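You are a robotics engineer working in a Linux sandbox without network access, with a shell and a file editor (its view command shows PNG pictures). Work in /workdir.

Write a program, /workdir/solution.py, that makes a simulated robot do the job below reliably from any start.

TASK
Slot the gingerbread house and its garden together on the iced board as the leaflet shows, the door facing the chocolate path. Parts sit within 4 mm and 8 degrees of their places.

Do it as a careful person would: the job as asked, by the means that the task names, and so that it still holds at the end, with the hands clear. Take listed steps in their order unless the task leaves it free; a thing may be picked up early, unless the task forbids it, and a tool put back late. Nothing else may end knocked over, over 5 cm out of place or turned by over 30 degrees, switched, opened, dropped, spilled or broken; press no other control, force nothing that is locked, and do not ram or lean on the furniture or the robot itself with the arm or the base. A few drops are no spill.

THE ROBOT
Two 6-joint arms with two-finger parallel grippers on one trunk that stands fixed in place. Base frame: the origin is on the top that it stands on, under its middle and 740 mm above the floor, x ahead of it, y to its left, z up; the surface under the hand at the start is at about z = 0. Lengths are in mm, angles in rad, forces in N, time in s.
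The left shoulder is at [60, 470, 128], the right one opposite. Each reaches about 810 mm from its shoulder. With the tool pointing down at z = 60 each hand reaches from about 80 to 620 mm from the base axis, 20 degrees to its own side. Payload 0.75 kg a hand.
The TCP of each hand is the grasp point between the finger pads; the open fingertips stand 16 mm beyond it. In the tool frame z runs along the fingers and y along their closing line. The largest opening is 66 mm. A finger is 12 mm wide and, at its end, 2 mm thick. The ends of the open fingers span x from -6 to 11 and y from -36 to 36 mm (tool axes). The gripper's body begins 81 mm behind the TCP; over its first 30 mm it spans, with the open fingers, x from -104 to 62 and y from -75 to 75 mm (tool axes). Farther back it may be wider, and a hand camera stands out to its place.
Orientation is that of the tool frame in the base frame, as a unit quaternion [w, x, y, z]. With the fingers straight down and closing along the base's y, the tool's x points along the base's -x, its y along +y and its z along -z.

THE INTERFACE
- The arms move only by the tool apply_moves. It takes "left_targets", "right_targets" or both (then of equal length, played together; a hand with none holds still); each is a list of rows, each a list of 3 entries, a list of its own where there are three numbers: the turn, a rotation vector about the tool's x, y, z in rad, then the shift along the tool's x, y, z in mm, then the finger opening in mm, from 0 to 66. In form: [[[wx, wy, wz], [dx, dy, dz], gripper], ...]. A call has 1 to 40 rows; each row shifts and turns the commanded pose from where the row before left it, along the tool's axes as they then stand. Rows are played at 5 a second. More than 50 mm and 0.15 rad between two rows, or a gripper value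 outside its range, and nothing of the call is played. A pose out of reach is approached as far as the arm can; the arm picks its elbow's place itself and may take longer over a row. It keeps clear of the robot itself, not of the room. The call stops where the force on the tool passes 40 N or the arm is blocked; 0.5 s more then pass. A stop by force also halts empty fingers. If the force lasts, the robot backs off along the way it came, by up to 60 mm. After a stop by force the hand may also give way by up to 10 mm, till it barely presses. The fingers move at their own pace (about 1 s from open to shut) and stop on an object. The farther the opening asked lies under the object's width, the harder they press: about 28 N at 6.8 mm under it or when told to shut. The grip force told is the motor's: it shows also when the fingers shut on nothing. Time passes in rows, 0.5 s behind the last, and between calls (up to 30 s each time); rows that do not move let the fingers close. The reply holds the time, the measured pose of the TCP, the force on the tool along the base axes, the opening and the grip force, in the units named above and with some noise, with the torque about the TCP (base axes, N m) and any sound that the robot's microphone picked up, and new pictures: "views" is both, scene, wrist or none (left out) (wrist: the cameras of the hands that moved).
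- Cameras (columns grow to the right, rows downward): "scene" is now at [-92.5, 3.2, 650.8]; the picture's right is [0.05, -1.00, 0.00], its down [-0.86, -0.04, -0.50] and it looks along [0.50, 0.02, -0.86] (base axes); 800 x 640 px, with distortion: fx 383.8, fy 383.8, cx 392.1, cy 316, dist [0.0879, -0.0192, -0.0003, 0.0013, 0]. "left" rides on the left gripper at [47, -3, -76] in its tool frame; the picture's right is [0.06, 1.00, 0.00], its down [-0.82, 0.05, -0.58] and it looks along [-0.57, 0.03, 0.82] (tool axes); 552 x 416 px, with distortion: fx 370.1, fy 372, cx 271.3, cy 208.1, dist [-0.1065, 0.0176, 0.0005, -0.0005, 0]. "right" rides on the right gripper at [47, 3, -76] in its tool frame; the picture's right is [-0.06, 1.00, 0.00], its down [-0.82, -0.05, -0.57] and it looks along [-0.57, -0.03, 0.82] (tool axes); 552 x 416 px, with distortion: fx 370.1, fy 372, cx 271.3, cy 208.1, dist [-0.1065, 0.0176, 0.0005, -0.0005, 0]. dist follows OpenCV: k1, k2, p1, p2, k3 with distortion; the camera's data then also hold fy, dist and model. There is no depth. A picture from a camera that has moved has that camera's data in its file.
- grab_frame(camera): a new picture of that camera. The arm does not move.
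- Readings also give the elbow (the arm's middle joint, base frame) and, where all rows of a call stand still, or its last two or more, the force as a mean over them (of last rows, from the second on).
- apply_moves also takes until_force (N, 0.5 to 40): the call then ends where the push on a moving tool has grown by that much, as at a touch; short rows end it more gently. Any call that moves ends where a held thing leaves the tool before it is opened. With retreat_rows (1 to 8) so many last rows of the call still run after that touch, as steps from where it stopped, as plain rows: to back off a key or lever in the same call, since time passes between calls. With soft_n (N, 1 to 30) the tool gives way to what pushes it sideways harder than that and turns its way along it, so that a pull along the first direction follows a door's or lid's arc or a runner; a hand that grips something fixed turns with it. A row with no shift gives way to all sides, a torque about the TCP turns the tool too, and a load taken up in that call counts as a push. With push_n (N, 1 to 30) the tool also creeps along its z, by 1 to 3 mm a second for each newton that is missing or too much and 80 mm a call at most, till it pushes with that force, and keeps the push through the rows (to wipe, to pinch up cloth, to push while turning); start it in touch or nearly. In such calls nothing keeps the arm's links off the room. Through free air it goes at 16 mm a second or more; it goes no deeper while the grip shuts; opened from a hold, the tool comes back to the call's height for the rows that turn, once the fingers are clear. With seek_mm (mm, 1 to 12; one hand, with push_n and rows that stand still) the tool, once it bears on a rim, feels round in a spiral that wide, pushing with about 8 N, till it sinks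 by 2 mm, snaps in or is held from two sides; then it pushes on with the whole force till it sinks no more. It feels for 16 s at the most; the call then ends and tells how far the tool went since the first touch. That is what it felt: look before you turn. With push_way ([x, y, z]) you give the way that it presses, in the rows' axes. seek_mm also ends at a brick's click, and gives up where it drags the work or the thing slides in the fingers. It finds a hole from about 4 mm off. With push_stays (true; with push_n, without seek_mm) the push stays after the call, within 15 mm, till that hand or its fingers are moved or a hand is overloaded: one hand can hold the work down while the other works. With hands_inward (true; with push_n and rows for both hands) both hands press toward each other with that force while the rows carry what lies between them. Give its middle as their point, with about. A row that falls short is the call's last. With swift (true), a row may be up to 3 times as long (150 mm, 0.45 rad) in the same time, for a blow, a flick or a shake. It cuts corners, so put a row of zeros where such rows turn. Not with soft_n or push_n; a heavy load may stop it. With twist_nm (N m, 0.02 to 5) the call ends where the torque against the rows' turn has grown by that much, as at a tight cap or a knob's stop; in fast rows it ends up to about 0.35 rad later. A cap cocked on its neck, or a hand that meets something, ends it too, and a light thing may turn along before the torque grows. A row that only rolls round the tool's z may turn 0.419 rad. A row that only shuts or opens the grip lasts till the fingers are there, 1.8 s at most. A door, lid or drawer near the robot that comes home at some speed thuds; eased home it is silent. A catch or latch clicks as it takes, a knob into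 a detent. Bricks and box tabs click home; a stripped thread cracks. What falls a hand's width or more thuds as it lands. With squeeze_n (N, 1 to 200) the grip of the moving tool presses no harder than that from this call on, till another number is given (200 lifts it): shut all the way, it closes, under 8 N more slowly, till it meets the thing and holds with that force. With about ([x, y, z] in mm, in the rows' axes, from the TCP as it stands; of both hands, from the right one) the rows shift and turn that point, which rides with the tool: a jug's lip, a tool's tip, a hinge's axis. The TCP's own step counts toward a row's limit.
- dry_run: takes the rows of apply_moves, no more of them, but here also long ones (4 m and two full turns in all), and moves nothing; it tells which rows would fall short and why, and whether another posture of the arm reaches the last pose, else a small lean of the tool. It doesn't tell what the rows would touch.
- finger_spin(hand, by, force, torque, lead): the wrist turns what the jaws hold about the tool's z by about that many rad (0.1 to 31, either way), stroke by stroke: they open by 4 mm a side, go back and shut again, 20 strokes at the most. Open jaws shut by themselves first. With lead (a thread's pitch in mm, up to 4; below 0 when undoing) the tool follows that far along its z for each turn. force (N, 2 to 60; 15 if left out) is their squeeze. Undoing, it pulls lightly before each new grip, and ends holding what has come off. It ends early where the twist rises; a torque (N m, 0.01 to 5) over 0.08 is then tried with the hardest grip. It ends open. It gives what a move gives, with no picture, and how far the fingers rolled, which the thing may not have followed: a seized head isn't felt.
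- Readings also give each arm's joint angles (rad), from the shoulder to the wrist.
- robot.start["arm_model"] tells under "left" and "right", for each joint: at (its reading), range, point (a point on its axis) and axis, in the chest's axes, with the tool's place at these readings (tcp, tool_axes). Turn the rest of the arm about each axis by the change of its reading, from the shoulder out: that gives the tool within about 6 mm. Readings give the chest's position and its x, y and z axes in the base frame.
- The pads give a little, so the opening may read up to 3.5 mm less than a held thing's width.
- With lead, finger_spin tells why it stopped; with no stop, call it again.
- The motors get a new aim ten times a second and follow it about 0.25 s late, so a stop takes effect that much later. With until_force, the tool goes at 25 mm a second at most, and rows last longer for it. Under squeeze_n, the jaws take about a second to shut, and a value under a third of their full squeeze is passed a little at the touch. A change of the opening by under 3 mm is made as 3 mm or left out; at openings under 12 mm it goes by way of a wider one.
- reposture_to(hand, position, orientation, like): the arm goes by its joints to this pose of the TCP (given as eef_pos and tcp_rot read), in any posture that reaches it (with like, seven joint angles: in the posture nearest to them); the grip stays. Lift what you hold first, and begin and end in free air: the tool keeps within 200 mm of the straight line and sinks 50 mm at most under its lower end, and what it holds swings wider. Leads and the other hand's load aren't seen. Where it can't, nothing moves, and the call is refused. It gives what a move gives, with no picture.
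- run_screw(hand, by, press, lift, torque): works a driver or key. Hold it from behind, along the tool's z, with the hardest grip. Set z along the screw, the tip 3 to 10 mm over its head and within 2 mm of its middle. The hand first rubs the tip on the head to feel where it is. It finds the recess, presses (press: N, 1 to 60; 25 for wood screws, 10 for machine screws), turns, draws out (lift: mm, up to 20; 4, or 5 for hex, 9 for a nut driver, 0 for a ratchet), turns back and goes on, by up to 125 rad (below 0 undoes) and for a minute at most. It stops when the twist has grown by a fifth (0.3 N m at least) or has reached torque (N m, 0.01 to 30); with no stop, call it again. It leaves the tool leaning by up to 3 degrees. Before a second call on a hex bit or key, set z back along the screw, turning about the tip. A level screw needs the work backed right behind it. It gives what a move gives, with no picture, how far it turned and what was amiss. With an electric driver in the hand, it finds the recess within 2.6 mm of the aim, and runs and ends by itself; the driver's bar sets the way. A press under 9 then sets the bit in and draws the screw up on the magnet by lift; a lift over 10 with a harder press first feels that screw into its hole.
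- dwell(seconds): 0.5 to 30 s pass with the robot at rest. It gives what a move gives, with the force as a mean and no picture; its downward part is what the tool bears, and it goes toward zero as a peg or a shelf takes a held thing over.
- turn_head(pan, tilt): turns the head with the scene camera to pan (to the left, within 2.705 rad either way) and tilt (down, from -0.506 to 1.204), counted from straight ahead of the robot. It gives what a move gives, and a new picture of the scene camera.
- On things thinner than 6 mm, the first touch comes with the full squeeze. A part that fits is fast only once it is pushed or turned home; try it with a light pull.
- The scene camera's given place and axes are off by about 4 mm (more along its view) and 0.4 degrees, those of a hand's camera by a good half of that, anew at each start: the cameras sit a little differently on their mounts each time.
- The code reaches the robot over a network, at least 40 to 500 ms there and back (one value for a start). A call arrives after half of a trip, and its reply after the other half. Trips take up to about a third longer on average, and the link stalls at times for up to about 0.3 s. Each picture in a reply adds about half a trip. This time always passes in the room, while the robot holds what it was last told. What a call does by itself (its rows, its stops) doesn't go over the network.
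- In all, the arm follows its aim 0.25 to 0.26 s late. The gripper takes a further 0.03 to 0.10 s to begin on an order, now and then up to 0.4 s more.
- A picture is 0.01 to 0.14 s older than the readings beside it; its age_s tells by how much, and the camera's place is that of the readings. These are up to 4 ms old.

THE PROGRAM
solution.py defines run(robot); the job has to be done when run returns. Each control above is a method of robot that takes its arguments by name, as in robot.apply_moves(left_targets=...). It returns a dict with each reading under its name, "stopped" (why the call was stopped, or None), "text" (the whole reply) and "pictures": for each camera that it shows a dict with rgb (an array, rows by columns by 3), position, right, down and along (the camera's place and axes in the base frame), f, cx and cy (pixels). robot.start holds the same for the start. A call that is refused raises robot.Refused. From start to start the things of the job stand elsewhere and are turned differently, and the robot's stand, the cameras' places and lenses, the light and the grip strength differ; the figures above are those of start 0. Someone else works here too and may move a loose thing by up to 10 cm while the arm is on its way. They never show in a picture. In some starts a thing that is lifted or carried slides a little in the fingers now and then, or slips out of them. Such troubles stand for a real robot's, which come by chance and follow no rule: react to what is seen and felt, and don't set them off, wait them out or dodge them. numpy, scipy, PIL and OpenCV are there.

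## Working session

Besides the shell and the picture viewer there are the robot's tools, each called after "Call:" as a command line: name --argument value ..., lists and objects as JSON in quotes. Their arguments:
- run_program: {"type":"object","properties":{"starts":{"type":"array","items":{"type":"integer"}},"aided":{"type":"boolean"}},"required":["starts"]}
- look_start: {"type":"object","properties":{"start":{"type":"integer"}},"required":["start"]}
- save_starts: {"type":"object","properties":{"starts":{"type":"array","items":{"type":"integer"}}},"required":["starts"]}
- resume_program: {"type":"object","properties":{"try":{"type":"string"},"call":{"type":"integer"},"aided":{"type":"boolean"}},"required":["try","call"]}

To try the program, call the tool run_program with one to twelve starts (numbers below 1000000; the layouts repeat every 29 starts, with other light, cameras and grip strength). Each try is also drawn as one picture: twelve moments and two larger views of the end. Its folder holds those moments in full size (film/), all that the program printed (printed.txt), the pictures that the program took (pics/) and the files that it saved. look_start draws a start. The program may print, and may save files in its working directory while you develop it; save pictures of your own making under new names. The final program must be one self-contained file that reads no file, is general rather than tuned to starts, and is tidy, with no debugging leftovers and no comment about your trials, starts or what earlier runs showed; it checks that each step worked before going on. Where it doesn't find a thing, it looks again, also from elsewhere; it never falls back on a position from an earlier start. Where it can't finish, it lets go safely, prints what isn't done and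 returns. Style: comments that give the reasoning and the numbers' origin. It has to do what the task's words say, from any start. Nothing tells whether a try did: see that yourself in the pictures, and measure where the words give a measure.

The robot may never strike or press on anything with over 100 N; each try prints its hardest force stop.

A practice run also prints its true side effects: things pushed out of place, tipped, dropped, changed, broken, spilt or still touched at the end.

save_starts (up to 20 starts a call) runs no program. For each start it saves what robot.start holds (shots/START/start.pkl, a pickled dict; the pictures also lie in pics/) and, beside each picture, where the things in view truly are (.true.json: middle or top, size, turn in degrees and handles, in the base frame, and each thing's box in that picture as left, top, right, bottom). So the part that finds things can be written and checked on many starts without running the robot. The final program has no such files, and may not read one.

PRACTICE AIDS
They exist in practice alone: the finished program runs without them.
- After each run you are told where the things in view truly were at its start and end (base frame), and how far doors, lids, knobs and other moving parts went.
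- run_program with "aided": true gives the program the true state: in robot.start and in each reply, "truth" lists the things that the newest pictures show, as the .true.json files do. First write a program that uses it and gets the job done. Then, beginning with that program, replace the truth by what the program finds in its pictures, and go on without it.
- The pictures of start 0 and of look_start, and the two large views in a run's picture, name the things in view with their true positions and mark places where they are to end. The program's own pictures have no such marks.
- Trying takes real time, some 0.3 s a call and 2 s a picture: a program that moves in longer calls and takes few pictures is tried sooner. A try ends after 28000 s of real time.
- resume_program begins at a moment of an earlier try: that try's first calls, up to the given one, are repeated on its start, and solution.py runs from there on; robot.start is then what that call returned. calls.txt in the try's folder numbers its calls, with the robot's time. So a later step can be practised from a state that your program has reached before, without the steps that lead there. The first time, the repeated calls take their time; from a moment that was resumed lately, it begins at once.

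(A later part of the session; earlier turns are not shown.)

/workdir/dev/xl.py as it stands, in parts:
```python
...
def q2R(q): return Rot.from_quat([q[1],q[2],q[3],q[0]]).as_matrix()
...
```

View /workdir/tmp/m.png

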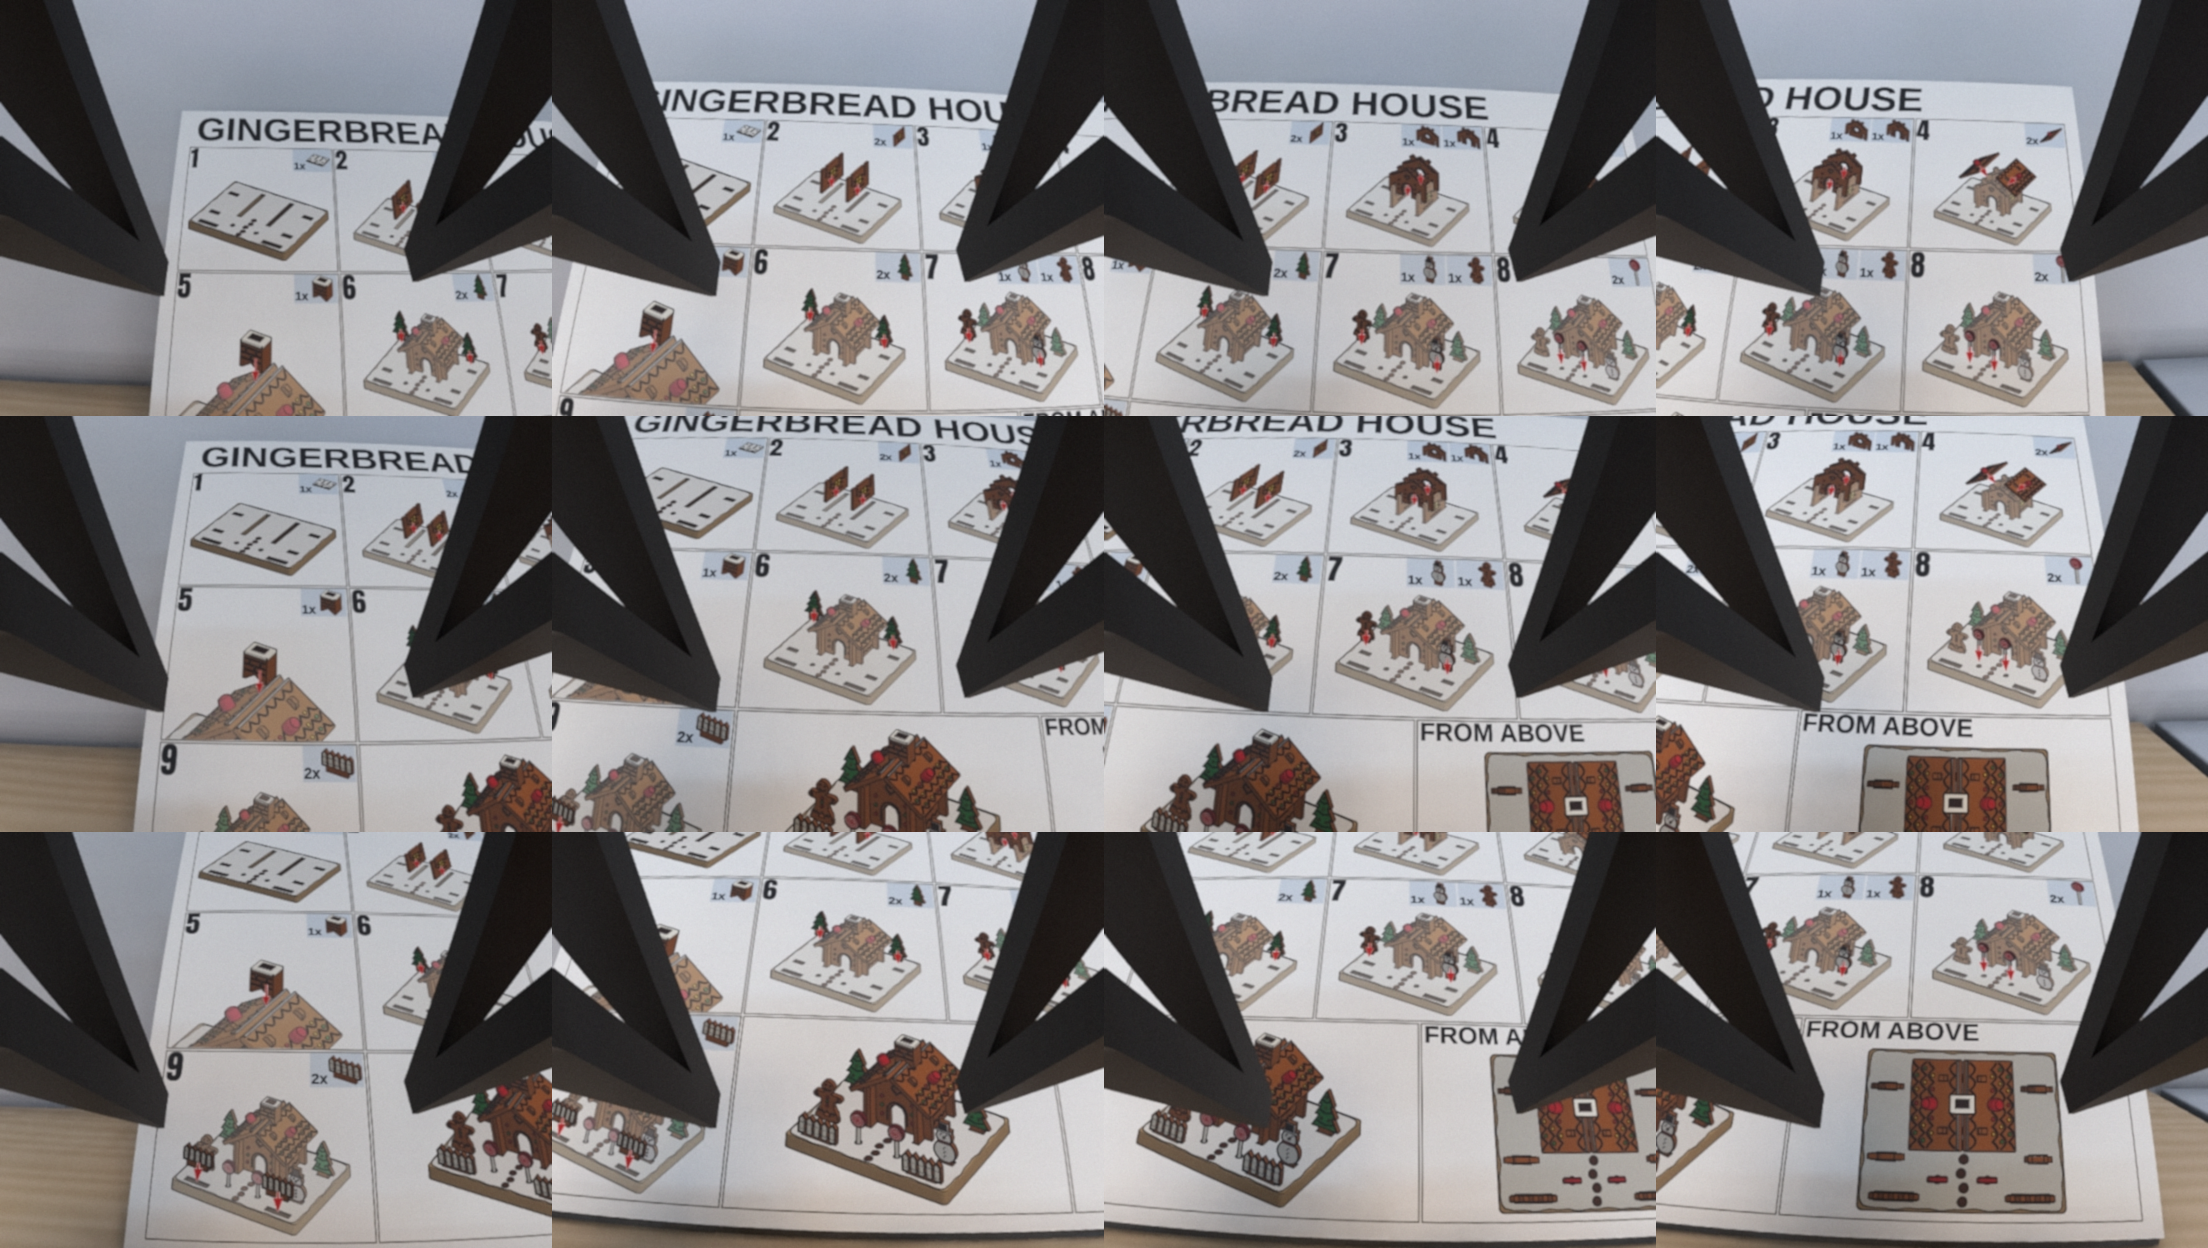

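View /workdir/tmp/m2.png

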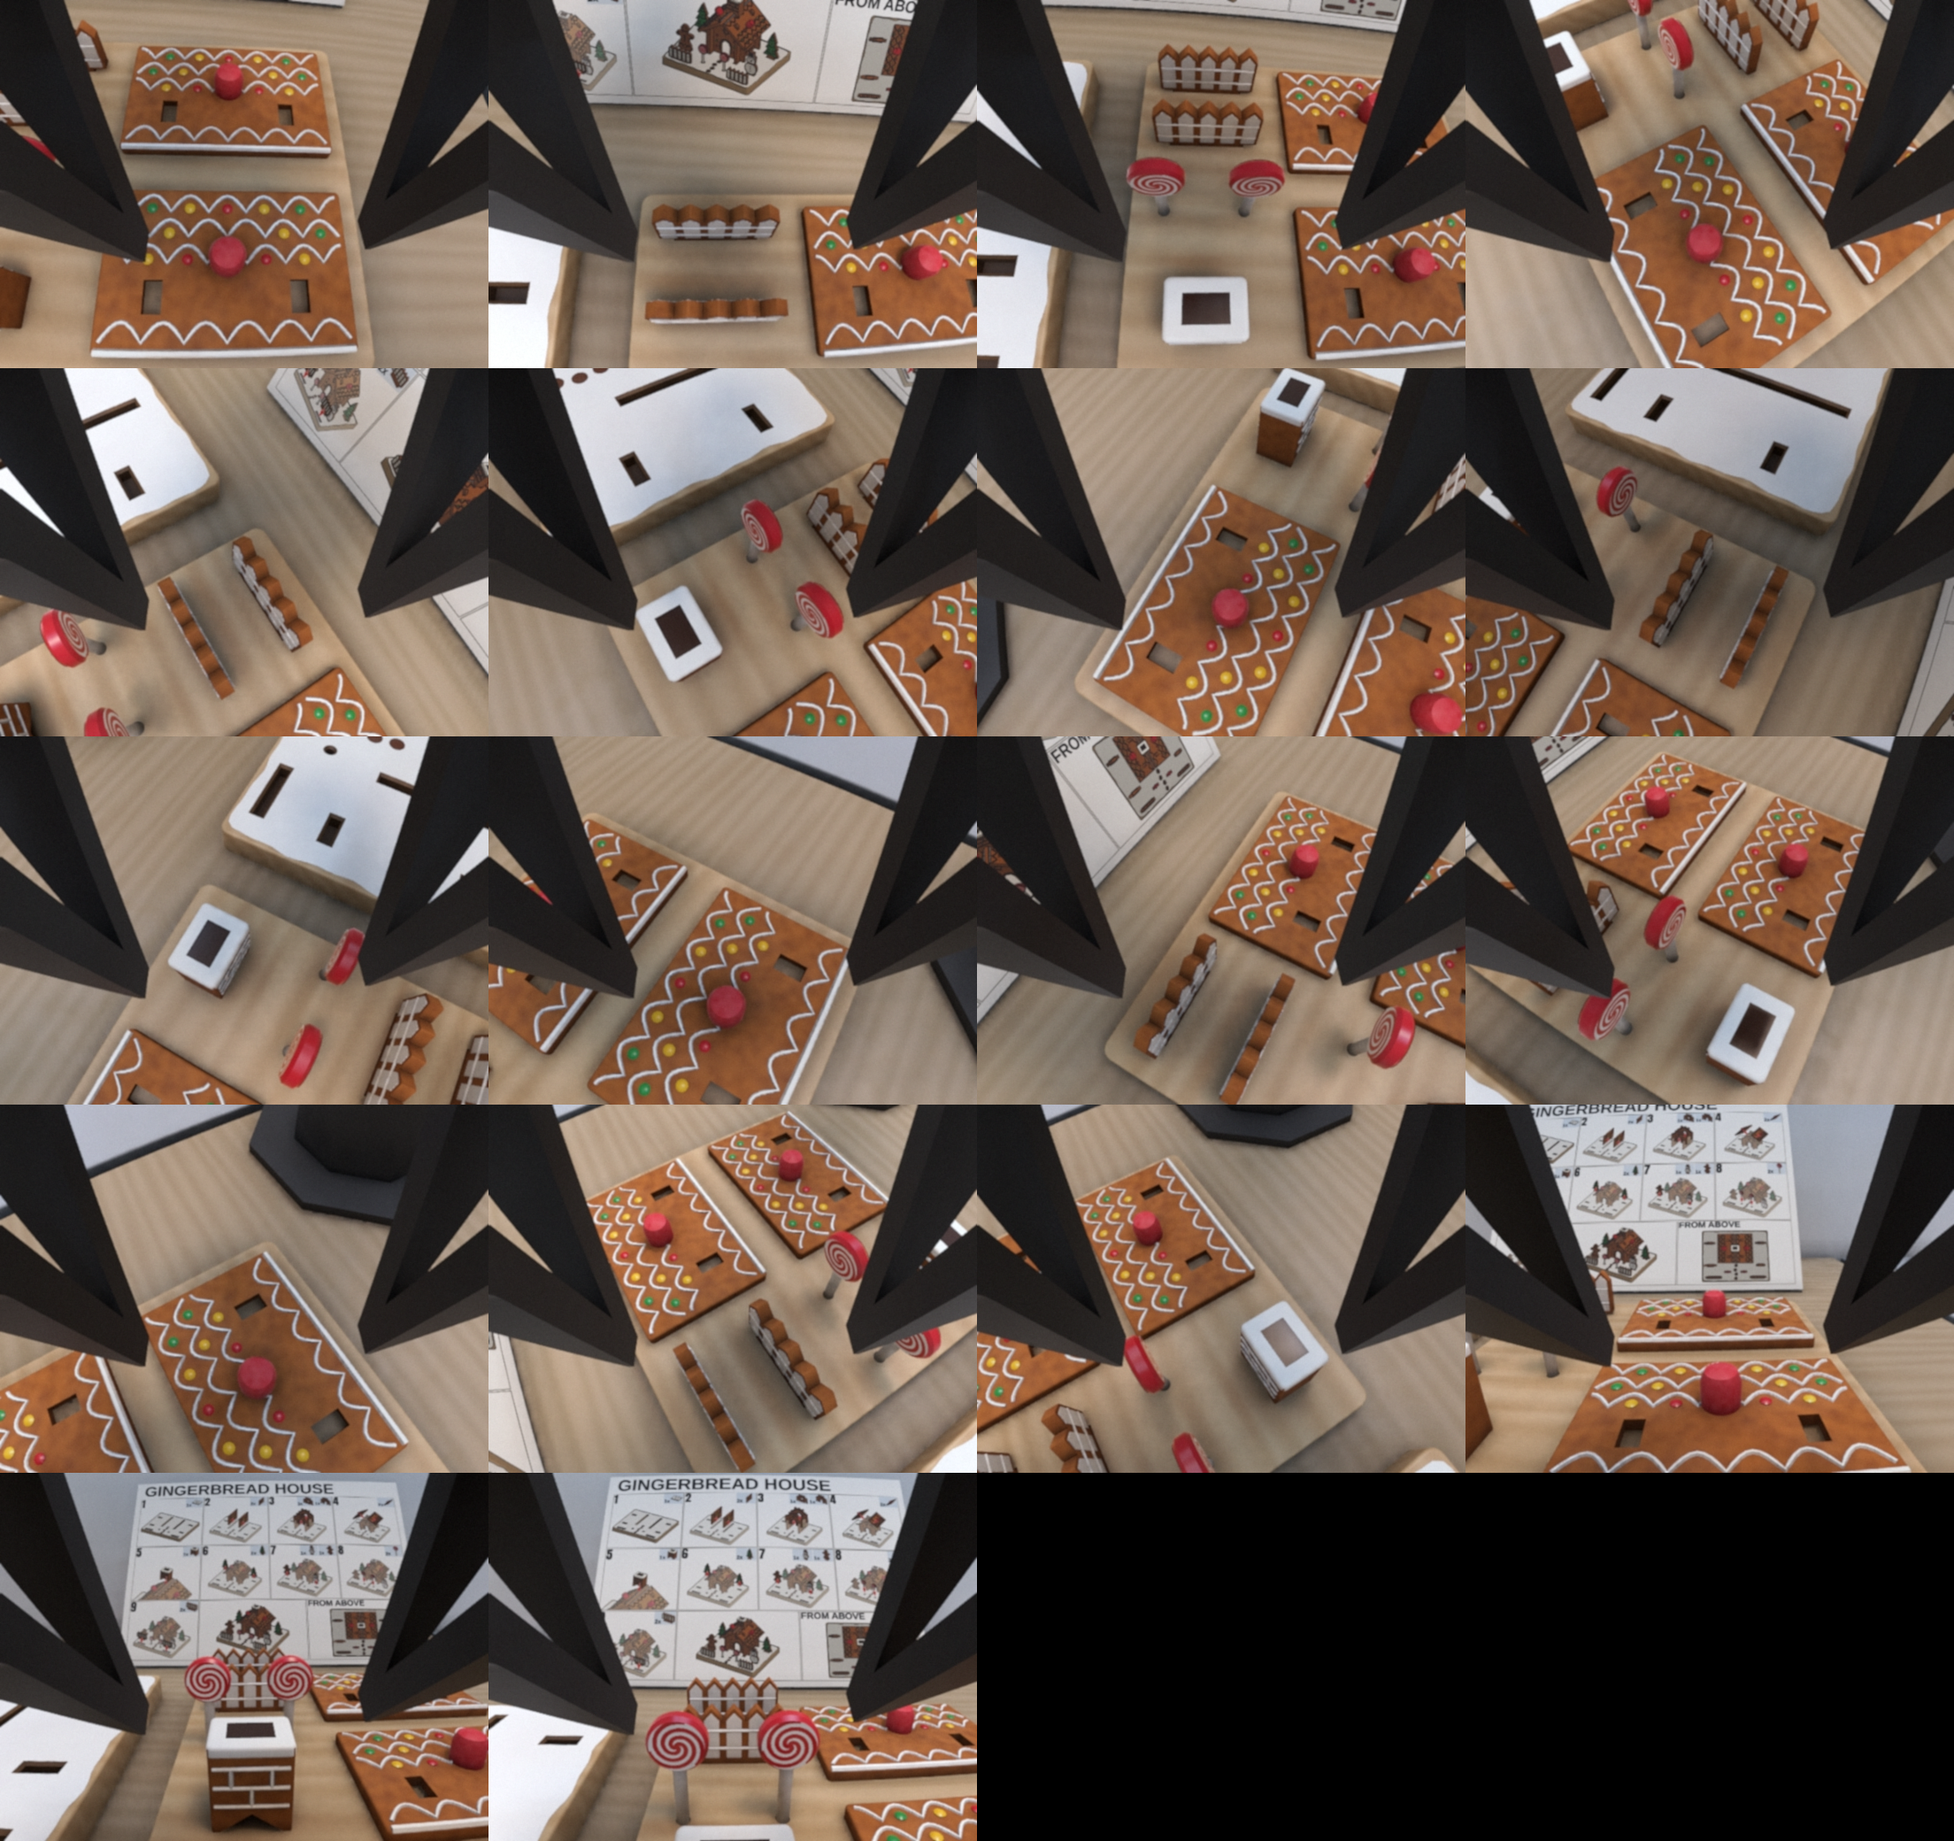

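```bash
cd /workdir; cat > dev/kin.py <<'E'
import numpy as np
from scipy.spatial.transform import Rotation as Rot
def rz(a):
    c,s=np.cos(a),np.sin(a); return np.array([[c,-s,0],[s,c,0],[0,0,1.]])
def ry(a):
    c,s=np.cos(a),np.sin(a); return np.array([[c,0,s],[0,1.,0],[-s,0,c]])
LO=np.array([-3.05433,-1.81514,0.03491,-3.05433,-1.8326,-3.05433]);HI=np.array([3.05433,1.22173,3.10669,3.05433,2.19911,3.05433])
UP=np.array([59.55,0,300.]);FORE=300.;HAND=200.
SG={'left':np.array([-1,1,1,-1,1,-1.]),'right':np.ones(6)}
SH={'left':np.array([60,470,128.]),'right':np.array([60,-470,128.])}
def q6(o,side): return np.delete(np.array(o[side+'_joint angles']),2)
def fk(side,q,jac=False):
    q=q*SG[side]
    R1=rz(q[0]);R2=R1@ry(q[1]);e=SH[side]+R2@UP
    R3=R2@ry(q[2]);w=e+R3[:,2]*FORE
    R4=R3@rz(q[3]);R5=R4@ry(q[4]);R6=R5@rz(q[5]);p=w+R6[:,2]*HAND
    if not jac: return p,R6
    ax=np.array([[0,0,1],R1[:,1],R1[:,1],R3[:,2],R4[:,1],R6[:,2]])*SG[side][:,None]
    pt=np.array([SH[side],SH[side],e,w,w,w])
    return p,R6,np.vstack([np.cross(ax,p-pt).T,ax.T])
def ik(side,p,R):
    d=p-R[:,2]*HAND-SH[side]
    q1=np.arctan2(d[1],d[0]);r=np.hypot(d[0],d[1]);L=np.hypot(r,d[2]);U=np.linalg.norm(UP);off=np.arctan2(UP[0],UP[2])
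    c=(L*L-U*U-FORE**2)/(2*U*FORE)
    if abs(c)>1: return None
    b=np.arccos(c);q3=b+off
    q2=np.arctan2(r,d[2])-np.arctan2(FORE*np.sin(b),U+FORE*np.cos(b))-off
    M=(rz(q1)@ry(q2+q3)).T@R
    q5=np.arccos(np.clip(M[2,2],-1,1));q4=np.arctan2(M[1,2],M[0,2]);q6_=np.arctan2(M[2,1],-M[2,0])
    return np.array([q1,q2,q3,q4,q5,q6_])*SG[side]
def ok(side,p,R,m=0.05):
    q=ik(side,p,R)
    return q is not None and np.all(q>LO+m) and np.all(q<HI-m) and q[2]>0.3
E
cat > tmp/a.py <<'E'
import sys;sys.path.insert(0,'dev')
from kin import *
from xl import q2R
import pickle
np.set_printoptions(precision=4,suppress=True,linewidth=200)
L=pickle.load(open('runs/005_start21/log.pkl','rb'))
for l in L[:39]:
    s=l['side'];o=l['o'];q=q6(o,s);p,R,J=fk(s,q,True)
    pm=np.array(o[s+'_eef_pos']);Rm=q2R(o[s+'_tcp_rot'])
    qc=ik(s,l['p'],l['R']);qm=ik(s,pm,Rm)
    J[:3]/=1000
    tau=J.T@np.r_[o[s+'_ft_force'],o[s+'_moment']]
    print(s,(p-pm).round(1),(qm-q).round(3),'dq',((qc-q)*1000).round(1),'tau',tau.round(2))
E
python3 tmp/a.py
```

```text
left [-0.4 -0.1 -0.4] [-0.001 -0.    -0.001  0.    -0.001  0.001] dq [ 25.1 -20.   -4.3 -17.    4.9  22.1] tau [ 0.11  0.87 -0.47  0.08 -1.25  0.08]
right [-0.3  0.1  0. ] [ 0.     0.    -0.    -0.002 -0.     0.002] dq [ 0.6 13.1 -9.9 -2.   2.5  2.6] tau [-0.18  0.85  3.51 -0.04  1.88 -0.07]
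right [-0.2  0.3 -0.5] [-0.001 -0.001  0.001 -0.    -0.001  0.001] dq [ -0.7   3.6  -1.7  -8.3 -12.9   7.2] tau [-1.6   0.74  3.75  0.55  3.03 -0.01]
right [ 0.   0.6 -0.4] [-0.    -0.001 -0.    -0.002  0.003  0.004] dq [ -3.1 -33.1   9.3  -4.4  -7.6   1. ] tau [ 1.84  0.62 -3.07 -0.31 -2.27 -0.02]
right [ 0.1 -0.1 -0.7] [ 0.    -0.001  0.    -0.    -0.     0.001] dq [ -3.  -27.3   7.9  -6.7  -8.    1.8] tau [ 1.65  0.41 -3.06 -0.22 -1.96 -0.02]
right [ 0.1  0.3 -0.3] [ 0.    -0.001 -0.    -0.002  0.001  0.003] dq [  1.1 -21.4   7.4 -15.6  -8.5  10. ] tau [ 1.54  0.54 -2.73 -0.05 -1.67 -0.06]
right [-0.1  0.5 -0.6] [-0.    -0.002  0.002 -0.002 -0.     0.   ] dq [  1.3  10.1 -10.6  -7.3   0.8   5.9] tau [-1.38  0.15  3.13  0.53  2.13  0.01]
right [ 0.  -0.1 -0.8] [ 0.    -0.001 -0.001  0.     0.001  0.   ] dq [ -1.1 -31.7   7.3 -10.2  -5.9   1.7] tau [ 1.6   1.07 -2.75 -0.21 -1.97  0.08]
right [0.7 0.1 0.3] [ 0.    -0.001  0.002  0.001  0.    -0.001] dq [ -3.  -25.5   6.7  -8.   -5.2   2. ] tau [ 1.08  0.94 -2.36 -0.24 -1.41  0.01]
right [ 0.3  0.1 -0.4] [ 0.    -0.002  0.001  0.002  0.    -0.001] dq [  0.1 -24.    4.  -15.6  -3.1  11.5] tau [ 1.02  0.83 -2.7  -0.19 -1.44 -0.03]
right [-0.2  0.  -0.7] [-0.    -0.001  0.    -0.002 -0.001  0.003] dq [ 1.2  6.2 -4.4 -5.7 -1.6  7.9] tau [-1.68  0.27  3.24  0.43  1.98 -0.06]
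right [-0.1 -0.2 -0.3] [ 0.    -0.    -0.001  0.001  0.     0.001] dq [ -2.5 -28.2   8.7 -15.   -7.9  12. ] tau [ 1.32  1.   -2.68 -0.34 -1.66  0.05]
right [ 0.1  0.1 -0.6] [ 0.    -0.002  0.001  0.     0.    -0.   ] dq [ -0.3 -24.5   7.5 -20.5  -2.5  12.8] tau [ 1.42  1.08 -2.32 -0.15 -1.36  0.09]
right [ 0.2 -0.  -0.2] [ 0.    -0.001  0.001 -0.001  0.    -0.   ] dq [ -1.3 -22.3   5.5 -25.   -1.2  13.9] tau [ 0.83  0.68 -2.7  -0.19 -0.97  0.06]
right [-0.3 -0.1 -0.6] [ 0.     0.001 -0.003 -0.     0.002  0.002] dq [  7.6  17.3 -17.2  -5.    8.5   4.6] tau [-0.36  0.79  3.33 -0.24  1.78  0.02]
right [-0.2 -0.1 -0.5] [ 0.    -0.002 -0.    -0.    -0.001  0.001] dq [  3.1 -11.9   3.    1.   -3.9   1.8] tau [-0.06 -0.11 -2.96  0.01 -1.6  -0.07]
right [-0.4  0.1 -0.4] [-0.001 -0.001  0.001  0.    -0.002  0.002] dq [  0.1  14.4 -18.8   2.5   7.5   1.1] tau [ 0.04  0.51  3.48 -0.26  2.15 -0.03]
right [-0.2  0.2 -0.1] [-0.001  0.    -0.001  0.     0.001  0.001] dq [  1.2 -22.5   4.1   7.5  -1.    0.5] tau [-0.43  0.2  -3.08 -0.08 -1.96 -0.  ]
right [-0.2  0.3 -0. ] [-0.    -0.     0.    -0.001 -0.     0.002] dq [ -6.6 -13.1   4.3  -1.3  -3.4  -6.7] tau [ 0.55  0.08 -2.91  0.41 -1.67  0.03]
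right [ 0.1 -0.4 -0.3] [ 0.    -0.    -0.001  0.001  0.001  0.001] dq [  2.8  13.9 -14.5   1.    3.3   3.4] tau [-0.27  1.1   4.11 -0.1   2.34 -0.06]
right [-0.1 -0.3 -0.4] [-0.    -0.001 -0.001  0.001 -0.001 -0.001] dq [  2.1 -24.4   4.2   4.2  -3.7   1.2] tau [-0.12  0.05 -3.41 -0.22 -2.08 -0.03]
right [0.2 0.1 0. ] [-0.    -0.     0.     0.001  0.001  0.   ] dq [ -1.7 -15.8   5.4  -2.4  -3.5  -3. ] tau [ 0.42 -0.1  -3.19  0.02 -1.72  0.01]
right [0.2 0.  0.1] [ 0.    -0.     0.001  0.    -0.     0.001] dq [ 3.5 10.5 -7.9  3.  -0.2 -0.9] tau [-0.63  1.13  4.08  0.05  2.24 -0.  ]
right [-0.1 -0.2 -0.1] [-0.    -0.    -0.001  0.    -0.     0.002] dq [ -0.5 -21.8   1.5   6.4  -5.6  -0.2] tau [-0.14 -0.01 -3.55 -0.5  -2.13 -0.04]
right [ 0.  -0.3 -0.5] [ 0.    -0.001 -0.001  0.001 -0.    -0.001] dq [ -3.1 -15.3 -15.3   5.    3.3   1.9] tau [ 0.05  1.78  1.46 -0.05 -0.35 -0.04]
right [ 0.2  0.2 -0.3] [ 0.001 -0.001 -0.001 -0.002  0.002  0.003] dq [-0.4 -9.4  2.2 -1.9  1.1  9.4] tau [-0.21 -0.03 -3.21  0.09 -1.79 -0.07]
right [-0.2 -0.3 -0.5] [ 0.001 -0.001 -0.001 -0.002 -0.     0.002] dq [  4.3  19.4 -21.4  -3.6   8.3   7.9] tau [ 0.35  0.95  3.67 -0.11  1.99  0.02]
right [-0.3  0.2 -0.5] [-0.001 -0.    -0.001 -0.     0.002  0.   ] dq [  2.  -14.2  -0.3   2.3  -2.7   3.6] tau [-0.38  0.   -3.44  0.17 -2.07 -0.02]
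right [ 0.1  0.1 -0.3] [ 0.     0.    -0.001 -0.     0.003  0.001] dq [-0.9 -6.5  1.3 -1.6 -2.2  4.2] tau [-0.04 -0.18 -2.7   0.23 -1.43  0.05]
right [ 0.1  0.4 -0.6] [-0.    -0.001 -0.001 -0.001  0.003  0.001] dq [  3.6  16.2 -15.9  -1.7   5.9   3.3] tau [-0.24  1.04  3.55 -0.16  1.83  0.02]
right [-0.   0.2 -0.2] [-0.001 -0.    -0.001  0.001  0.001  0.   ] dq [  1.7 -15.2   1.9   5.8  -4.1   0.8] tau [-0.16 -0.16 -3.33  0.01 -1.87  0.01]
right [-0.1 -0.2  0.1] [-0.     0.001 -0.     0.001 -0.001  0.002] dq [  0.3 -12.2 -12.   -3.    4.8   0.3] tau [ 0.02  1.57  1.26  0.13 -0.48  0.05]
right [ 0.4 -0.5 -0.4] [ 0.003 -0.001 -0.001  0.001  0.002  0.001] dq [  5.1  19.6   2.8  -0.2 -11.6   7.9] tau [-0.04 -0.65 -1.35 -0.44  0.22 -0.  ]
right [-0.2 -0.1 -0.3] [ 0.     0.001 -0.002 -0.     0.003  0.001] dq [ -2.8  17.2 -18.5   9.1  -0.8  -4.8] tau [-0.96  0.36  3.05  0.54  1.35 -0.08]
right [ 0.1  0.4 -0.1] [ 0.001 -0.001  0.001 -0.     0.002  0.001] dq [ -5.8  17.9 -15.8   2.7  -9.1  -6.9] tau [-0.69  0.27  2.87  0.75  1.77  0.06]
right [ 0.1 -0.2 -0.3] [ 0.002 -0.001  0.    -0.001 -0.001  0.002] dq [ 11.8  16.5 -14.8  -5.    3.9   9.8] tau [0.12 0.51 2.8  0.03 1.05 0.02]
left [-0.1  0.3 -0. ] [ 0.001 -0.    -0.    -0.002 -0.002  0.   ] dq [  4.5  20.7 -19.4   0.1  12.4   5.7] tau [ 0.14  2.1   3.52 -0.26  3.03  0.01]
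left [ 0.3  0.2 -0.3] [ 0.001  0.002 -0.005  0.001  0.003  0.001] dq [  3.2 -27.   10.5  -0.8  -4.4   1.6] tau [-0.21 -0.61 -2.81 -0.01 -3.18 -0.02]
left [-0.   0.1  0. ] [-0.001  0.001 -0.003  0.002  0.001  0.001] dq [ -2.2 -26.1  22.3  -2.4 -11.5   2.5] tau [ 0.62 -1.39 -3.01  0.11 -3.01 -0.  ]
```

```bash
cd /workdir; cat > dev/xl.py <<'E'
import numpy as np, os, sys, pickle, time
from scipy.spatial.transform import Rotation as Rot
from kin import *
np.set_printoptions(suppress=True,linewidth=200)
def q2R(q): return Rot.from_quat([q[1],q[2],q[3],q[0]]).as_matrix()
DOWN=np.diag([-1.,1,-1])
def Rz(d): return Rot.from_euler('z',d,degrees=True).as_matrix()
def Ry(d): return Rot.from_euler('y',d,degrees=True).as_matrix()
def Rx(d): return Rot.from_euler('x',d,degrees=True).as_matrix()
LOG=[]
def save(): pickle.dump(LOG,open('log.pkl','wb'))
class Arm:
    def __init__(s,robot,side):
        s.r=robot;s.side=side
        s.p=np.array(robot.start[side+'_eef_pos']);s.R=q2R(robot.start[side+'_tcp_rot']);s.g=66
    def play(s,poses,views='none',tag='',**k):
        rows=[]
        for p,R in poses:
            rows.append([Rot.from_matrix(s.R.T@R).as_rotvec().tolist(),(s.R.T@(p-s.p)).tolist(),s.g]);s.p,s.R=p,R
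        while len(rows)>40:
            s.r.apply_moves(**{s.side+'_targets':rows[:38]});rows=rows[38:]
        o=s.r.apply_moves(**{s.side+'_targets':rows},views=views,**k)
        pm=np.array(o[s.side+'_eef_pos']);Rm=q2R(o[s.side+'_tcp_rot']);s.pm=pm;s.Rm=Rm
        print(len(LOG),tag,s.side,'t',o['t'],'cmd',p.round(1),'err',(pm-p).round(1),np.degrees(Rot.from_matrix(Rm@R.T).as_rotvec()).round(1),o['stopped'],o[s.side+'_ft_force'],o[s.side+'_finger_gap'])
        LOG.append(dict(side=s.side,p=p,R=R,o=o,tag=tag))
        return o
    def go(s,p,R,g=None,step=30,still=1,joint=True,**k):
        if g is not None:s.g=g
        p=np.array(p,float)
        if not ok(s.side,p,R): print('UNREACHABLE',k.get('tag'),p,ik(s.side,p,R)); return None
        q0=ik(s.side,s.p,s.R);q1=ik(s.side,p,R)
        n=int(max(1,np.ceil(np.linalg.norm(p-s.p)/step)))
        while True:
            if joint: P=[fk(s.side,q0+(q1-q0)*i/n) for i in range(n+1)]
            else:
                w=Rot.from_matrix(s.R.T@R).as_rotvec()
                P=[(s.p+(p-s.p)*i/n,s.R@Rot.from_rotvec(w*i/n).as_matrix()) for i in range(n+1)]
            if all(np.linalg.norm(a[0]-b[0])<=step*1.2 and Rot.from_matrix(a[1].T@b[1]).magnitude()<0.14 for a,b in zip(P,P[1:])): break
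            n+=1
        return s.play(P[1:]+[P[-1]]*still,**k)
    def look(s,target,R,dist,tag='',ang=22):
        "put target on a ray in the upper middle of the picture, dist from the camera"
        ray=np.array([-np.sin(np.radians(ang)),0,np.cos(np.radians(ang))])
        pt=np.array([47,0,-76])+dist*ray
        return s.go(np.array(target)-R@pt,R,views='wrist',tag=tag)
E
cat > solution.py <<'E'
import sys; sys.path.insert(0,'/workdir/dev')
from xl import *
def run(robot):
    L=Arm(robot,'left');R=Arm(robot,'right')
    R.go([250,-450,280],DOWN)
    print(robot.dry_run(left_targets=[[[0,0,0],[0,0,10],66]])['text'])
    for yaw in (0,-50,-100,-150,50):
        L.look([314,43,26],Rz(yaw)@Ry(-3)@DOWN,300,tag='board')
    for yaw in (0,-90):
      for c in ([380,130,26],[380,43,26],[370,-30,26],[260,-40,26],[260,43,26],[260,130,26]):
        L.look(c,Rz(yaw)@Ry(10 if c[1]>0 else -15)@DOWN,170,tag='board')
    L.go([300,300,250],DOWN)
    for yaw in (0,45,90,-45,-90):
        for c in ([340,400,70],[340,280,70]):
            L.look(c,Rz(yaw)@Ry(0)@DOWN,230,tag='rack')
    L.go([200,380,220],DOWN)
    for c in ([270,391,55],[284,272,55]):
        L.look(c,Rz(6)@Ry(-35)@DOWN,190,tag='rack')
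    L.go([280,200,220],DOWN)
    # small steps of single joints
    q0=ik('left',np.array([300,130,130.]),Rz(-30)@DOWN)
    L.go(*fk('left',q0),views='wrist',tag='step0')
    for j in range(6):
        for k in [1,2,3,4,5,6,5,4,3,2,1,0,-1,-2,-3,-4,-5,-6,-3,0]:
            q=q0.copy();q[j]+=k*0.01
            L.play([fk('left',q)]*2,tag=f'step{j}',views='wrist' if k%3==0 else 'none')
    save()
E
```

```text
(no output)
```

Call:
run_program --starts '[21]' --aided true

```text
start 21: the program ran to its end; ended at 197 s after 154 calls; force stops 0; side effects: none; picture: runs/006_start21/film.png
truly, at the start (base frame, mm): iced house board middle [314.0, 43.0, 13.0], turned -89.0 degrees; gingerbread side wall middle [320.0, 396.0, 54.0], turned -84.0 degrees; door gable middle [370.0, 402.0, 67.0], turned -84.0 degrees; gingerbread roof panel middle [265.0, -325.0, 32.0], turned 0.0 degrees; biscuit tree middle [433.0, 288.0, 56.0], turned -84.0 degrees; biscuit fence middle [415.0, -197.0, 33.0], turned -90.0 degrees; lollipop middle [310.0, -169.0, 45.0], turned -90.0 degrees; gingerbread side wall middle [270.0, 391.0, 54.0], turned -84.0 degrees; window gable middle [419.0, 408.0, 67.0], turned -84.0 degrees; gingerbread roof panel middle [385.0, -325.0, 32.0], turned 0.0 degrees; biscuit tree middle [383.0, 283.0, 56.0], turned -84.0 degrees; biscuit fence middle [365.0, -197.0, 33.0], turned -90.0 degrees; lollipop middle [310.0, -222.0, 45.0], turned -90.0 degrees; gingerbread chimney middle [245.0, -195.0, 41.0], turned -90.0 degrees; gingerbread man middle [333.0, 277.0, 54.0], turned -84.0 degrees; biscuit snowman middle [284.0, 272.0, 54.0], turned -84.0 degrees
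truly, at the end (base frame, mm): iced house board middle [314.0, 43.0, 13.0], turned -89.0 degrees; gingerbread side wall middle [320.0, 396.0, 54.0], turned -84.0 degrees; door gable middle [370.0, 402.0, 67.0], turned -84.0 degrees; gingerbread roof panel middle [265.0, -325.0, 32.0], turned 0.0 degrees; biscuit tree middle [433.0, 288.0, 56.0], turned -84.0 degrees; biscuit fence middle [415.0, -197.0, 33.0], turned -90.0 degrees; lollipop middle [310.0, -169.0, 45.0], turned -90.0 degrees; gingerbread side wall middle [270.0, 391.0, 54.0], turned -84.0 degrees; window gable middle [419.0, 408.0, 67.0], turned -84.0 degrees; gingerbread roof panel middle [385.0, -325.0, 32.0], turned 0.0 degrees; biscuit tree middle [383.0, 283.0, 56.0], turned -84.0 degrees; biscuit fence middle [365.0, -197.0, 33.0], turned -90.0 degrees; lollipop middle [310.0, -222.0, 45.0], turned -90.0 degrees; gingerbread chimney middle [245.0, -195.0, 41.0], turned -90.0 degrees; gingerbread man middle [333.0, 277.0, 54.0], turned -84.0 degrees; biscuit snowman middle [284.0, 272.0, 54.0], turned -84.0 degrees
, -5.5, 2.0] 66.0
131 step4 left t 174.2 cmd [303.5 125.1 130.1] err [-14.   -0.4  13. ] [ 0.9 32.7 -0.8] None [0.5, -1.4, -0.3] 66.0
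132 step4 left t 175.3 cmd [300. 130. 130.] err [-12.6  -0.1  14.3] [ 0.8 32.5 -0.7] None [1.5, -1.1, -1.6] 66.0
133 step5 left t 176.4 cmd [300. 130. 130.] err [-12.8   0.2  14. ] [ 0.9 32.5 -0.7] None [7.1, -6.7, 1.2] 66.0
134 step5 left t 177.4 cmd [300. 130. 130.] err [-12.8   0.3  14. ] [ 0.8 32.6 -0.8] None [3.7, -3.1, -0.8] 66.0
135 step5 left t 178.5 cmd [300. 130. 130.] err [-12.8   0.3  14.1] [ 0.8 32.6 -0.9] None [1.0, -1.6, 0.4] 66.0
136 step5 left t 179.6 cmd [300. 130. 130.] err [-12.8   0.2  14.2] [ 0.7 32.6 -1. ] None [0.6, -0.9, -1.0] 66.0
137 step5 left t 180.6 cmd [300. 130. 130.] err [-12.8   0.2  14.3] [ 0.8 32.5 -1.2] None [0.4, 0.0, -1.1] 66.0
138 step5 left t 181.8 cmd [300. 130. 130.] err [-12.8   0.2  14.4] [ 0.9 32.6 -0.8] None [1.6, -1.2, -1.0] 66.0
139 step5 left t 182.8 cmd [300. 130. 130.] err [-12.9   0.3  14.6] [ 0.9 32.5 -0.6] None [-2.8, 2.6, -2.9] 66.0
140 step5 left t 183.9 cmd [300. 130. 130.] err [-13.    0.6  15. ] [ 1.1 32.6 -0.3] None [-3.4, 3.0, -2.9] 66.0
141 step5 left t 184.9 cmd [300. 130. 130.] err [-13.1   0.7  15.2] [ 1.  32.6 -0.8] None [1.5, -0.5, -0.6] 66.0
142 step5 left t 186.0 cmd [300. 130. 130.] err [-12.9   0.9  15.1] [ 1.1 32.6 -0.5] None [2.1, -2.1, 0.0] 66.0
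143 step5 left t 187.0 cmd [300. 130. 130.] err [-12.9   0.8  15.2] [ 1.1 32.6 -0.5] None [-2.0, 1.3, -1.7] 66.0
144 step5 left t 188.1 cmd [300. 130. 130.] err [-12.9   0.8  15.3] [ 1.  32.6 -0.5] None [-2.2, 2.4, -2.3] 66.0
145 step5 left t 189.2 cmd [300. 130. 130.] err [-12.8   0.8  15.4] [ 1.  32.5 -0.4] None [-2.0, 2.6, -2.1] 66.0
146 step5 left t 190.2 cmd [300. 130. 130.] err [-12.8   0.8  15.5] [ 1.1 32.6 -0.5] None [-2.7, 1.5, -1.0] 66.0
147 step5 left t 191.2 cmd [300. 130. 130.] err [-12.9   0.8  15.6] [ 1.  32.5 -0.6] None [-2.6, 0.9, -1.2] 66.0
148 step5 left t 192.3 cmd [300. 130. 130.] err [-12.8   0.8  15.7] [ 1.1 32.6 -0.5] None [1.3, -0.6, 0.0] 66.0
149 step5 left t 193.3 cmd [300. 130. 130.] err [-12.9   0.8  15.8] [ 1.1 32.5 -0.3] None [0.8, -1.5, -0.4] 66.0
150 step5 left t 194.4 cmd [300. 130. 130.] err [-12.9   0.8  15.8] [ 0.9 32.6 -0.7] None [2.0, -1.5, -0.5] 66.0
151 step5 left t 195.5 cmd [300. 130. 130.] err [-12.9   0.8  15.8] [ 0.8 32.6 -0.9] None [3.7, -3.9, 2.0] 66.0
152 step5 left t 196.6 cmd [300. 130. 130.] err [-12.9   0.8  15.8] [ 0.9 32.6 -0.9] None [3.8, -2.4, 0.9] 66.0
```

```bash
cd /workdir; head -45 runs/006_start21/printed.txt | cut -c1-220
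```

```text
0  right t 2.2 cmd [ 250. -450.  280.] err [ 2.6  1.  -1.3] [0.5 0.1 0. ] None [7.7, 1.8, 4.1] 66.0
every row is in reach
1 board left t 3.6 cmd [238.1  43.  224.5] err [ 1.2 -1.2 -9.6] [ 1.   0.5 -0.2] None [6.2, -15.3, 4.2] 66.0
2 board left t 5.9 cmd [265.2 101.1 224.5] err [-0.9 -1.5 -7.2] [0.9 0.2 0.1] None [5.3, -11.3, 4.5] 66.0
3 board left t 8.2 cmd [327.2 117.7 224.5] err [-2.4  1.6  4.2] [-0.4 -0.2  0.1] None [-7.9, 8.8, -6.3] 66.0
4 board left t 10.5 cmd [379.7  80.9 224.5] err [-0.8  0.8  4.7] [-0.7 -0.5 -0.1] None [-8.7, 9.9, -5.9] 66.0
UNREACHABLE board [265.23018854 -15.12159801 224.45628141] None
5 board left t 15.2 cmd [377.7 130.  109.3] err [-0.3 -1.6 -9.8] [ 0.8  1.1 -0.3] None [10.8, -10.9, 0.5] 66.0
6 board left t 16.7 cmd [377.7  43.  109.3] err [0.9 0.5 4.8] [-0.6 -0.4  0.2] None [-11.1, 14.7, -3.2] 66.0
7 board left t 18.4 cmd [332.8 -30.  100.5] err [ 0.3 -0.6 -6.9] [ 0.6  0.4 -0. ] None [5.4, -13.2, 1.2] 66.0
8 board left t 20.1 cmd [222.8 -40.  100.5] err [  0.7   0.7 -15.1] [ 1.6  0.2 -0. ] None [3.2, -18.1, 0.0] 66.0
9 board left t 21.7 cmd [257.7  43.  109.3] err [ -0.   -2.2 -11.3] [ 0.9  0.1 -0.3] None [6.6, -11.8, -1.8] 66.0
10 board left t 23.2 cmd [257.7 130.  109.3] err [-1.2 -1.3 -6.3] [ 0.8  0.4 -0.2] None [6.1, -9.8, -0.9] 66.0
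11 board left t 26.5 cmd [380.  132.3 109.3] err [-2.5 -0.4  4.8] [-0.9 -0.2  0.1] None [-9.3, 9.6, -2.7] 66.0
12 board left t 28.1 cmd [380.   45.3 109.3] err [2.2 0.3 5.9] [-0.6 -0.3  0.1] None [-11.0, 16.9, -4.1] 66.0
13 board left t 29.7 cmd [370.    7.2 100.5] err [ -1.3  -0.2 -15.6] [1.8 1.1 0. ] None [10.1, -14.3, 0.0] 66.0
14 board left t 31.5 cmd [260.   -2.8 100.5] err [  0.8   0.2 -11.2] [ 1.5  0.5 -0.1] None [7.1, -11.9, -0.4] 66.0
15 board left t 33.1 cmd [260.   45.3 109.3] err [0.5 0.6 4.7] [-0.9 -0.3  0.1] None [-4.4, 12.6, -2.6] 66.0
16 board left t 34.6 cmd [260.  132.3 109.3] err [-1.5 -1.7 -6.7] [0.7 0.5 0. ] None [3.6, -10.3, 0.5] 66.0
17  left t 38.0 cmd [300. 300. 250.] err [ 1.7 -1.8 -2.5] [-0.5  0.3 -0.3] None [6.4, -5.7, 2.9] 66.0
18 rack left t 39.6 cmd [300.8 400.  207.3] err [ 0.6  0.1 -2.6] [-0.7  0.8  0. ] None [8.1, -3.9, 4.4] 66.0
19 rack left t 41.3 cmd [300.8 280.  207.3] err [-3.9  3.2  2.4] [-0.8  0.2  0.1] None [-5.6, 4.2, -2.4] 66.0
20 rack left t 43.4 cmd [312.3 372.3 207.3] err [ 0.5 -0.2 -2.7] [-0.8  0.7 -0.2] None [8.1, -2.7, 3.9] 66.0
21 rack left t 45.1 cmd [312.3 252.3 207.3] err [-3.1  3.2  2.5] [-1.  -0.   0.2] None [-4.8, 5.7, -2.7] 66.0
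22 rack left t 47.2 cmd [340.  360.8 207.3] err [ 0.8 -0.8 -4. ] [-0.4  0.9 -0.5] None [8.8, -3.7, 3.0] 66.0
23 rack left t 48.9 cmd [340.  240.8 207.3] err [-2.   2.1  3. ] [-1.  -0.3 -0.2] None [-6.4, 6.0, -4.1] 66.0
24 rack left t 53.2 cmd [312.3 427.7 207.3] err [ 0.3 -1.1 -3.7] [-0.9  0.8  0.2] None [7.0, -2.3, 2.8] 66.0
25 rack left t 54.9 cmd [312.3 307.7 207.3] err [-3.5  3.   1.1] [-0.8  0.1  0.1] None [-5.3, 4.8, -2.8] 66.0
26 rack left t 57.0 cmd [340.  439.2 207.3] err [ 1.2 -1.3 -4. ] [-1.   0.6  0.2] None [6.4, -1.1, 0.6] 66.0
27 rack left t 58.7 cmd [340.  319.2 207.3] err [-2.6  2.   1.4] [-1.1  0.1  0.2] None [-6.2, 4.2, -4.0] 66.0
28  left t 62.0 cmd [200. 380. 220.] err [ 1.7 -0.7 -0.3] [-0.9 -0.1 -0.1] None [5.5, -3.2, 3.9] 66.0
29 rack left t 63.2 cmd [193.2 382.9 123.2] err [ 3.   3.  75.8] [ 0.3 32.2 -0.8] stopped in row 3 (left hand): the arm was blocked (upper arm on something outside); the commanded pose is now the measured one [-0.3, 0.4,
30 rack left t 64.9 cmd [207.2 263.9 123.2] err [-3.1  6.  71. ] [ 0.5 32.2 -0.7] None [-3.3, 5.5, -2.2] 66.0
31  left t 67.0 cmd [280. 200. 220.] err [37.7  0.6 17.7] [ 0.3 32.  -0.7] None [-10.8, 6.5, -4.5] 66.0
32 step0 left t 68.6 cmd [300. 130. 130.] err [-11.1   2.3  24.8] [ 0.4 31.9 -0.7] None [0.6, -0.1, 2.8] 66.0
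33 step0 left t 69.7 cmd [296.6 127.6 130. ] err [-10.7   2.   24.5] [ 0.4 32.  -0.5] None [1.6, -0.9, 3.9] 66.0
34 step0 left t 70.8 cmd [293.2 125.3 130. ] err [-11.2   1.2  24.4] [ 0.5 32.  -0.5] None [3.2, -2.2, 3.3] 66.0
35 step0 left t 71.8 cmd [289.7 123.  130. ] err [-10.2   2.   24.2] [ 0.7 32.  -0.4] None [2.5, -2.1, 1.7] 66.0
36 step0 left t 72.9 cmd [286.2 120.7 130. ] err [-9.4  2.4 24. ] [ 1.  32.1 -0.3] None [-0.1, 0.8, -1.7] 66.0
37 step0 left t 73.9 cmd [282.7 118.4 130. ] err [-9.3  2.2 24.5] [ 1.2 32.2 -0.4] None [-3.0, 3.8, -3.5] 66.0
38 step0 left t 74.9 cmd [279.2 116.2 130. ] err [-9.   2.3 26.2] [ 1.3 32.3 -0.3] None [-2.7, 4.6, -2.2] 66.0
39 step0 left t 76.0 cmd [282.7 118.4 130. ] err [-11.2   0.6  26.3] [ 0.9 32.3 -0.9] None [-0.2, -1.4, 0.3] 66.0
40 step0 left t 77.1 cmd [286.2 120.7 130. ] err [-12.    0.1  26.1] [ 0.7 32.3 -1. ] None [-1.0, -0.7, 0.6] 66.0
41 step0 left t 78.1 cmd [289.7 123.  130. ] err [-12.4  -0.2  26.1] [ 0.5 32.2 -1.2] None [-0.1, -2.1, 1.6] 66.0
42 step0 left t 79.2 cmd [293.2 125.3 130. ] err [-13.   -0.4  25.4] [ 0.5 32.  -1.3] None [1.2, -2.1, 3.3] 66.0
```

```bash
cd /workdir; python3 - <<'E'
import cv2,numpy as np,pickle
L=pickle.load(open('runs/006_start21/log.pkl','rb'))
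for i in (28,29): print(L[i]['o']['text'][:900])
ims=[l['o']['pictures']['left']['rgb'][::-1,::-1,::-1] for l in L if l['tag']=='board']
cv2.imwrite('tmp/m.png',np.vstack([np.hstack(ims[i*4:i*4+4]) for i in range(4)]))
ims=[l['o']['pictures']['left']['rgb'][::-1,::-1,::-1] for l in L if l['tag']=='rack']
cv2.imwrite('tmp/m2.png',np.vstack([np.hstack(ims[i*4:i*4+4]) for i in range(3)]))
E
```

```text
t: 62.0
left_eef_pos: [201.7, 379.3, 219.7]
left_tcp_rot: [0.001, 0.001, 1.0, -0.008]
left_ft_force: [5.5, -3.2, 3.9]
left_moment: [-0.14, -0.21, -0.04]
left_finger_gap: 66.0
left_finger_force: 0.2
left_joint angles: [0.553, -0.646, 0.0, 2.162, 0.014, 1.616, 0.55]
left_elbow: [-52.9, 540.0, 403.0]
right_eef_pos: [249.0, -449.3, 279.1]
right_tcp_rot: [0.0, 0.001, 1.0, 0.004]
right_ft_force: [1.2, 0.9, 0.0]
right_moment: [-0.01, 0.01, 0.02]
right_finger_gap: 66.0
right_finger_force: 0.1
right_joint angles: [0.099, -0.539, 0.0, 1.901, 0.01, 1.782, 0.101]
right_elbow: [-43.0, -480.0, 416.0]
left joints allow a turn about the tool's z of: [3.491, -2.443]
chest position: [-0.0, 0.0, 128.0]
chest axes: [[1.0, 0.0, 0.0], [0.0, 1.0, 0.0], [0.0, 0.0, 1.0]]
head pan, tilt: [0.129, 0.857]
t: 63.2
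left_eef_pos: [196.2, 385.9, 199.0]
left_tcp_rot: [0.025, -0.036, 0.999, 0.029]
left_ft_force: [-0.3, 0.4, -5.4]
left_moment: [-0.12, -0.24, 0.01]
left_finger_gap: 66.0
left_finger_force: 0.0
left_joint angles: [0.649, -0.675, 0.0, 2.251, -0.077, 1.566, 0.723]
left_elbow: [-52.0, 555.0, 398.9]
right_eef_pos: [249.0, -449.2, 279.1]
right_tcp_rot: [0.0, 0.001, 1.0, 0.004]
right_ft_force: [-0.2, 0.3, 1.4]
right_moment: [-0.05, -0.02, -0.01]
right_finger_gap: 66.0
right_finger_force: 0.1
right_joint angles: [0.099, -0.541, 0.0, 1.901, 0.009, 1.782, 0.101]
right_elbow: [-43.0, -480.0, 416.0]
left joints allow a turn about the tool's z of: [3.665, -2.269]
the left upper arm leant on something, up to 128 N
chest position: [-0.0, 0.1, 128.0]
chest axes: [[1.0, 0.0, 0.0], [0.0, 1.0, 0.0001], [0.0, -0.0001, 1.0]]
head pan, tilt: [0.129, 0.857]
hardest press of base, trunk or arm so far: 12
```

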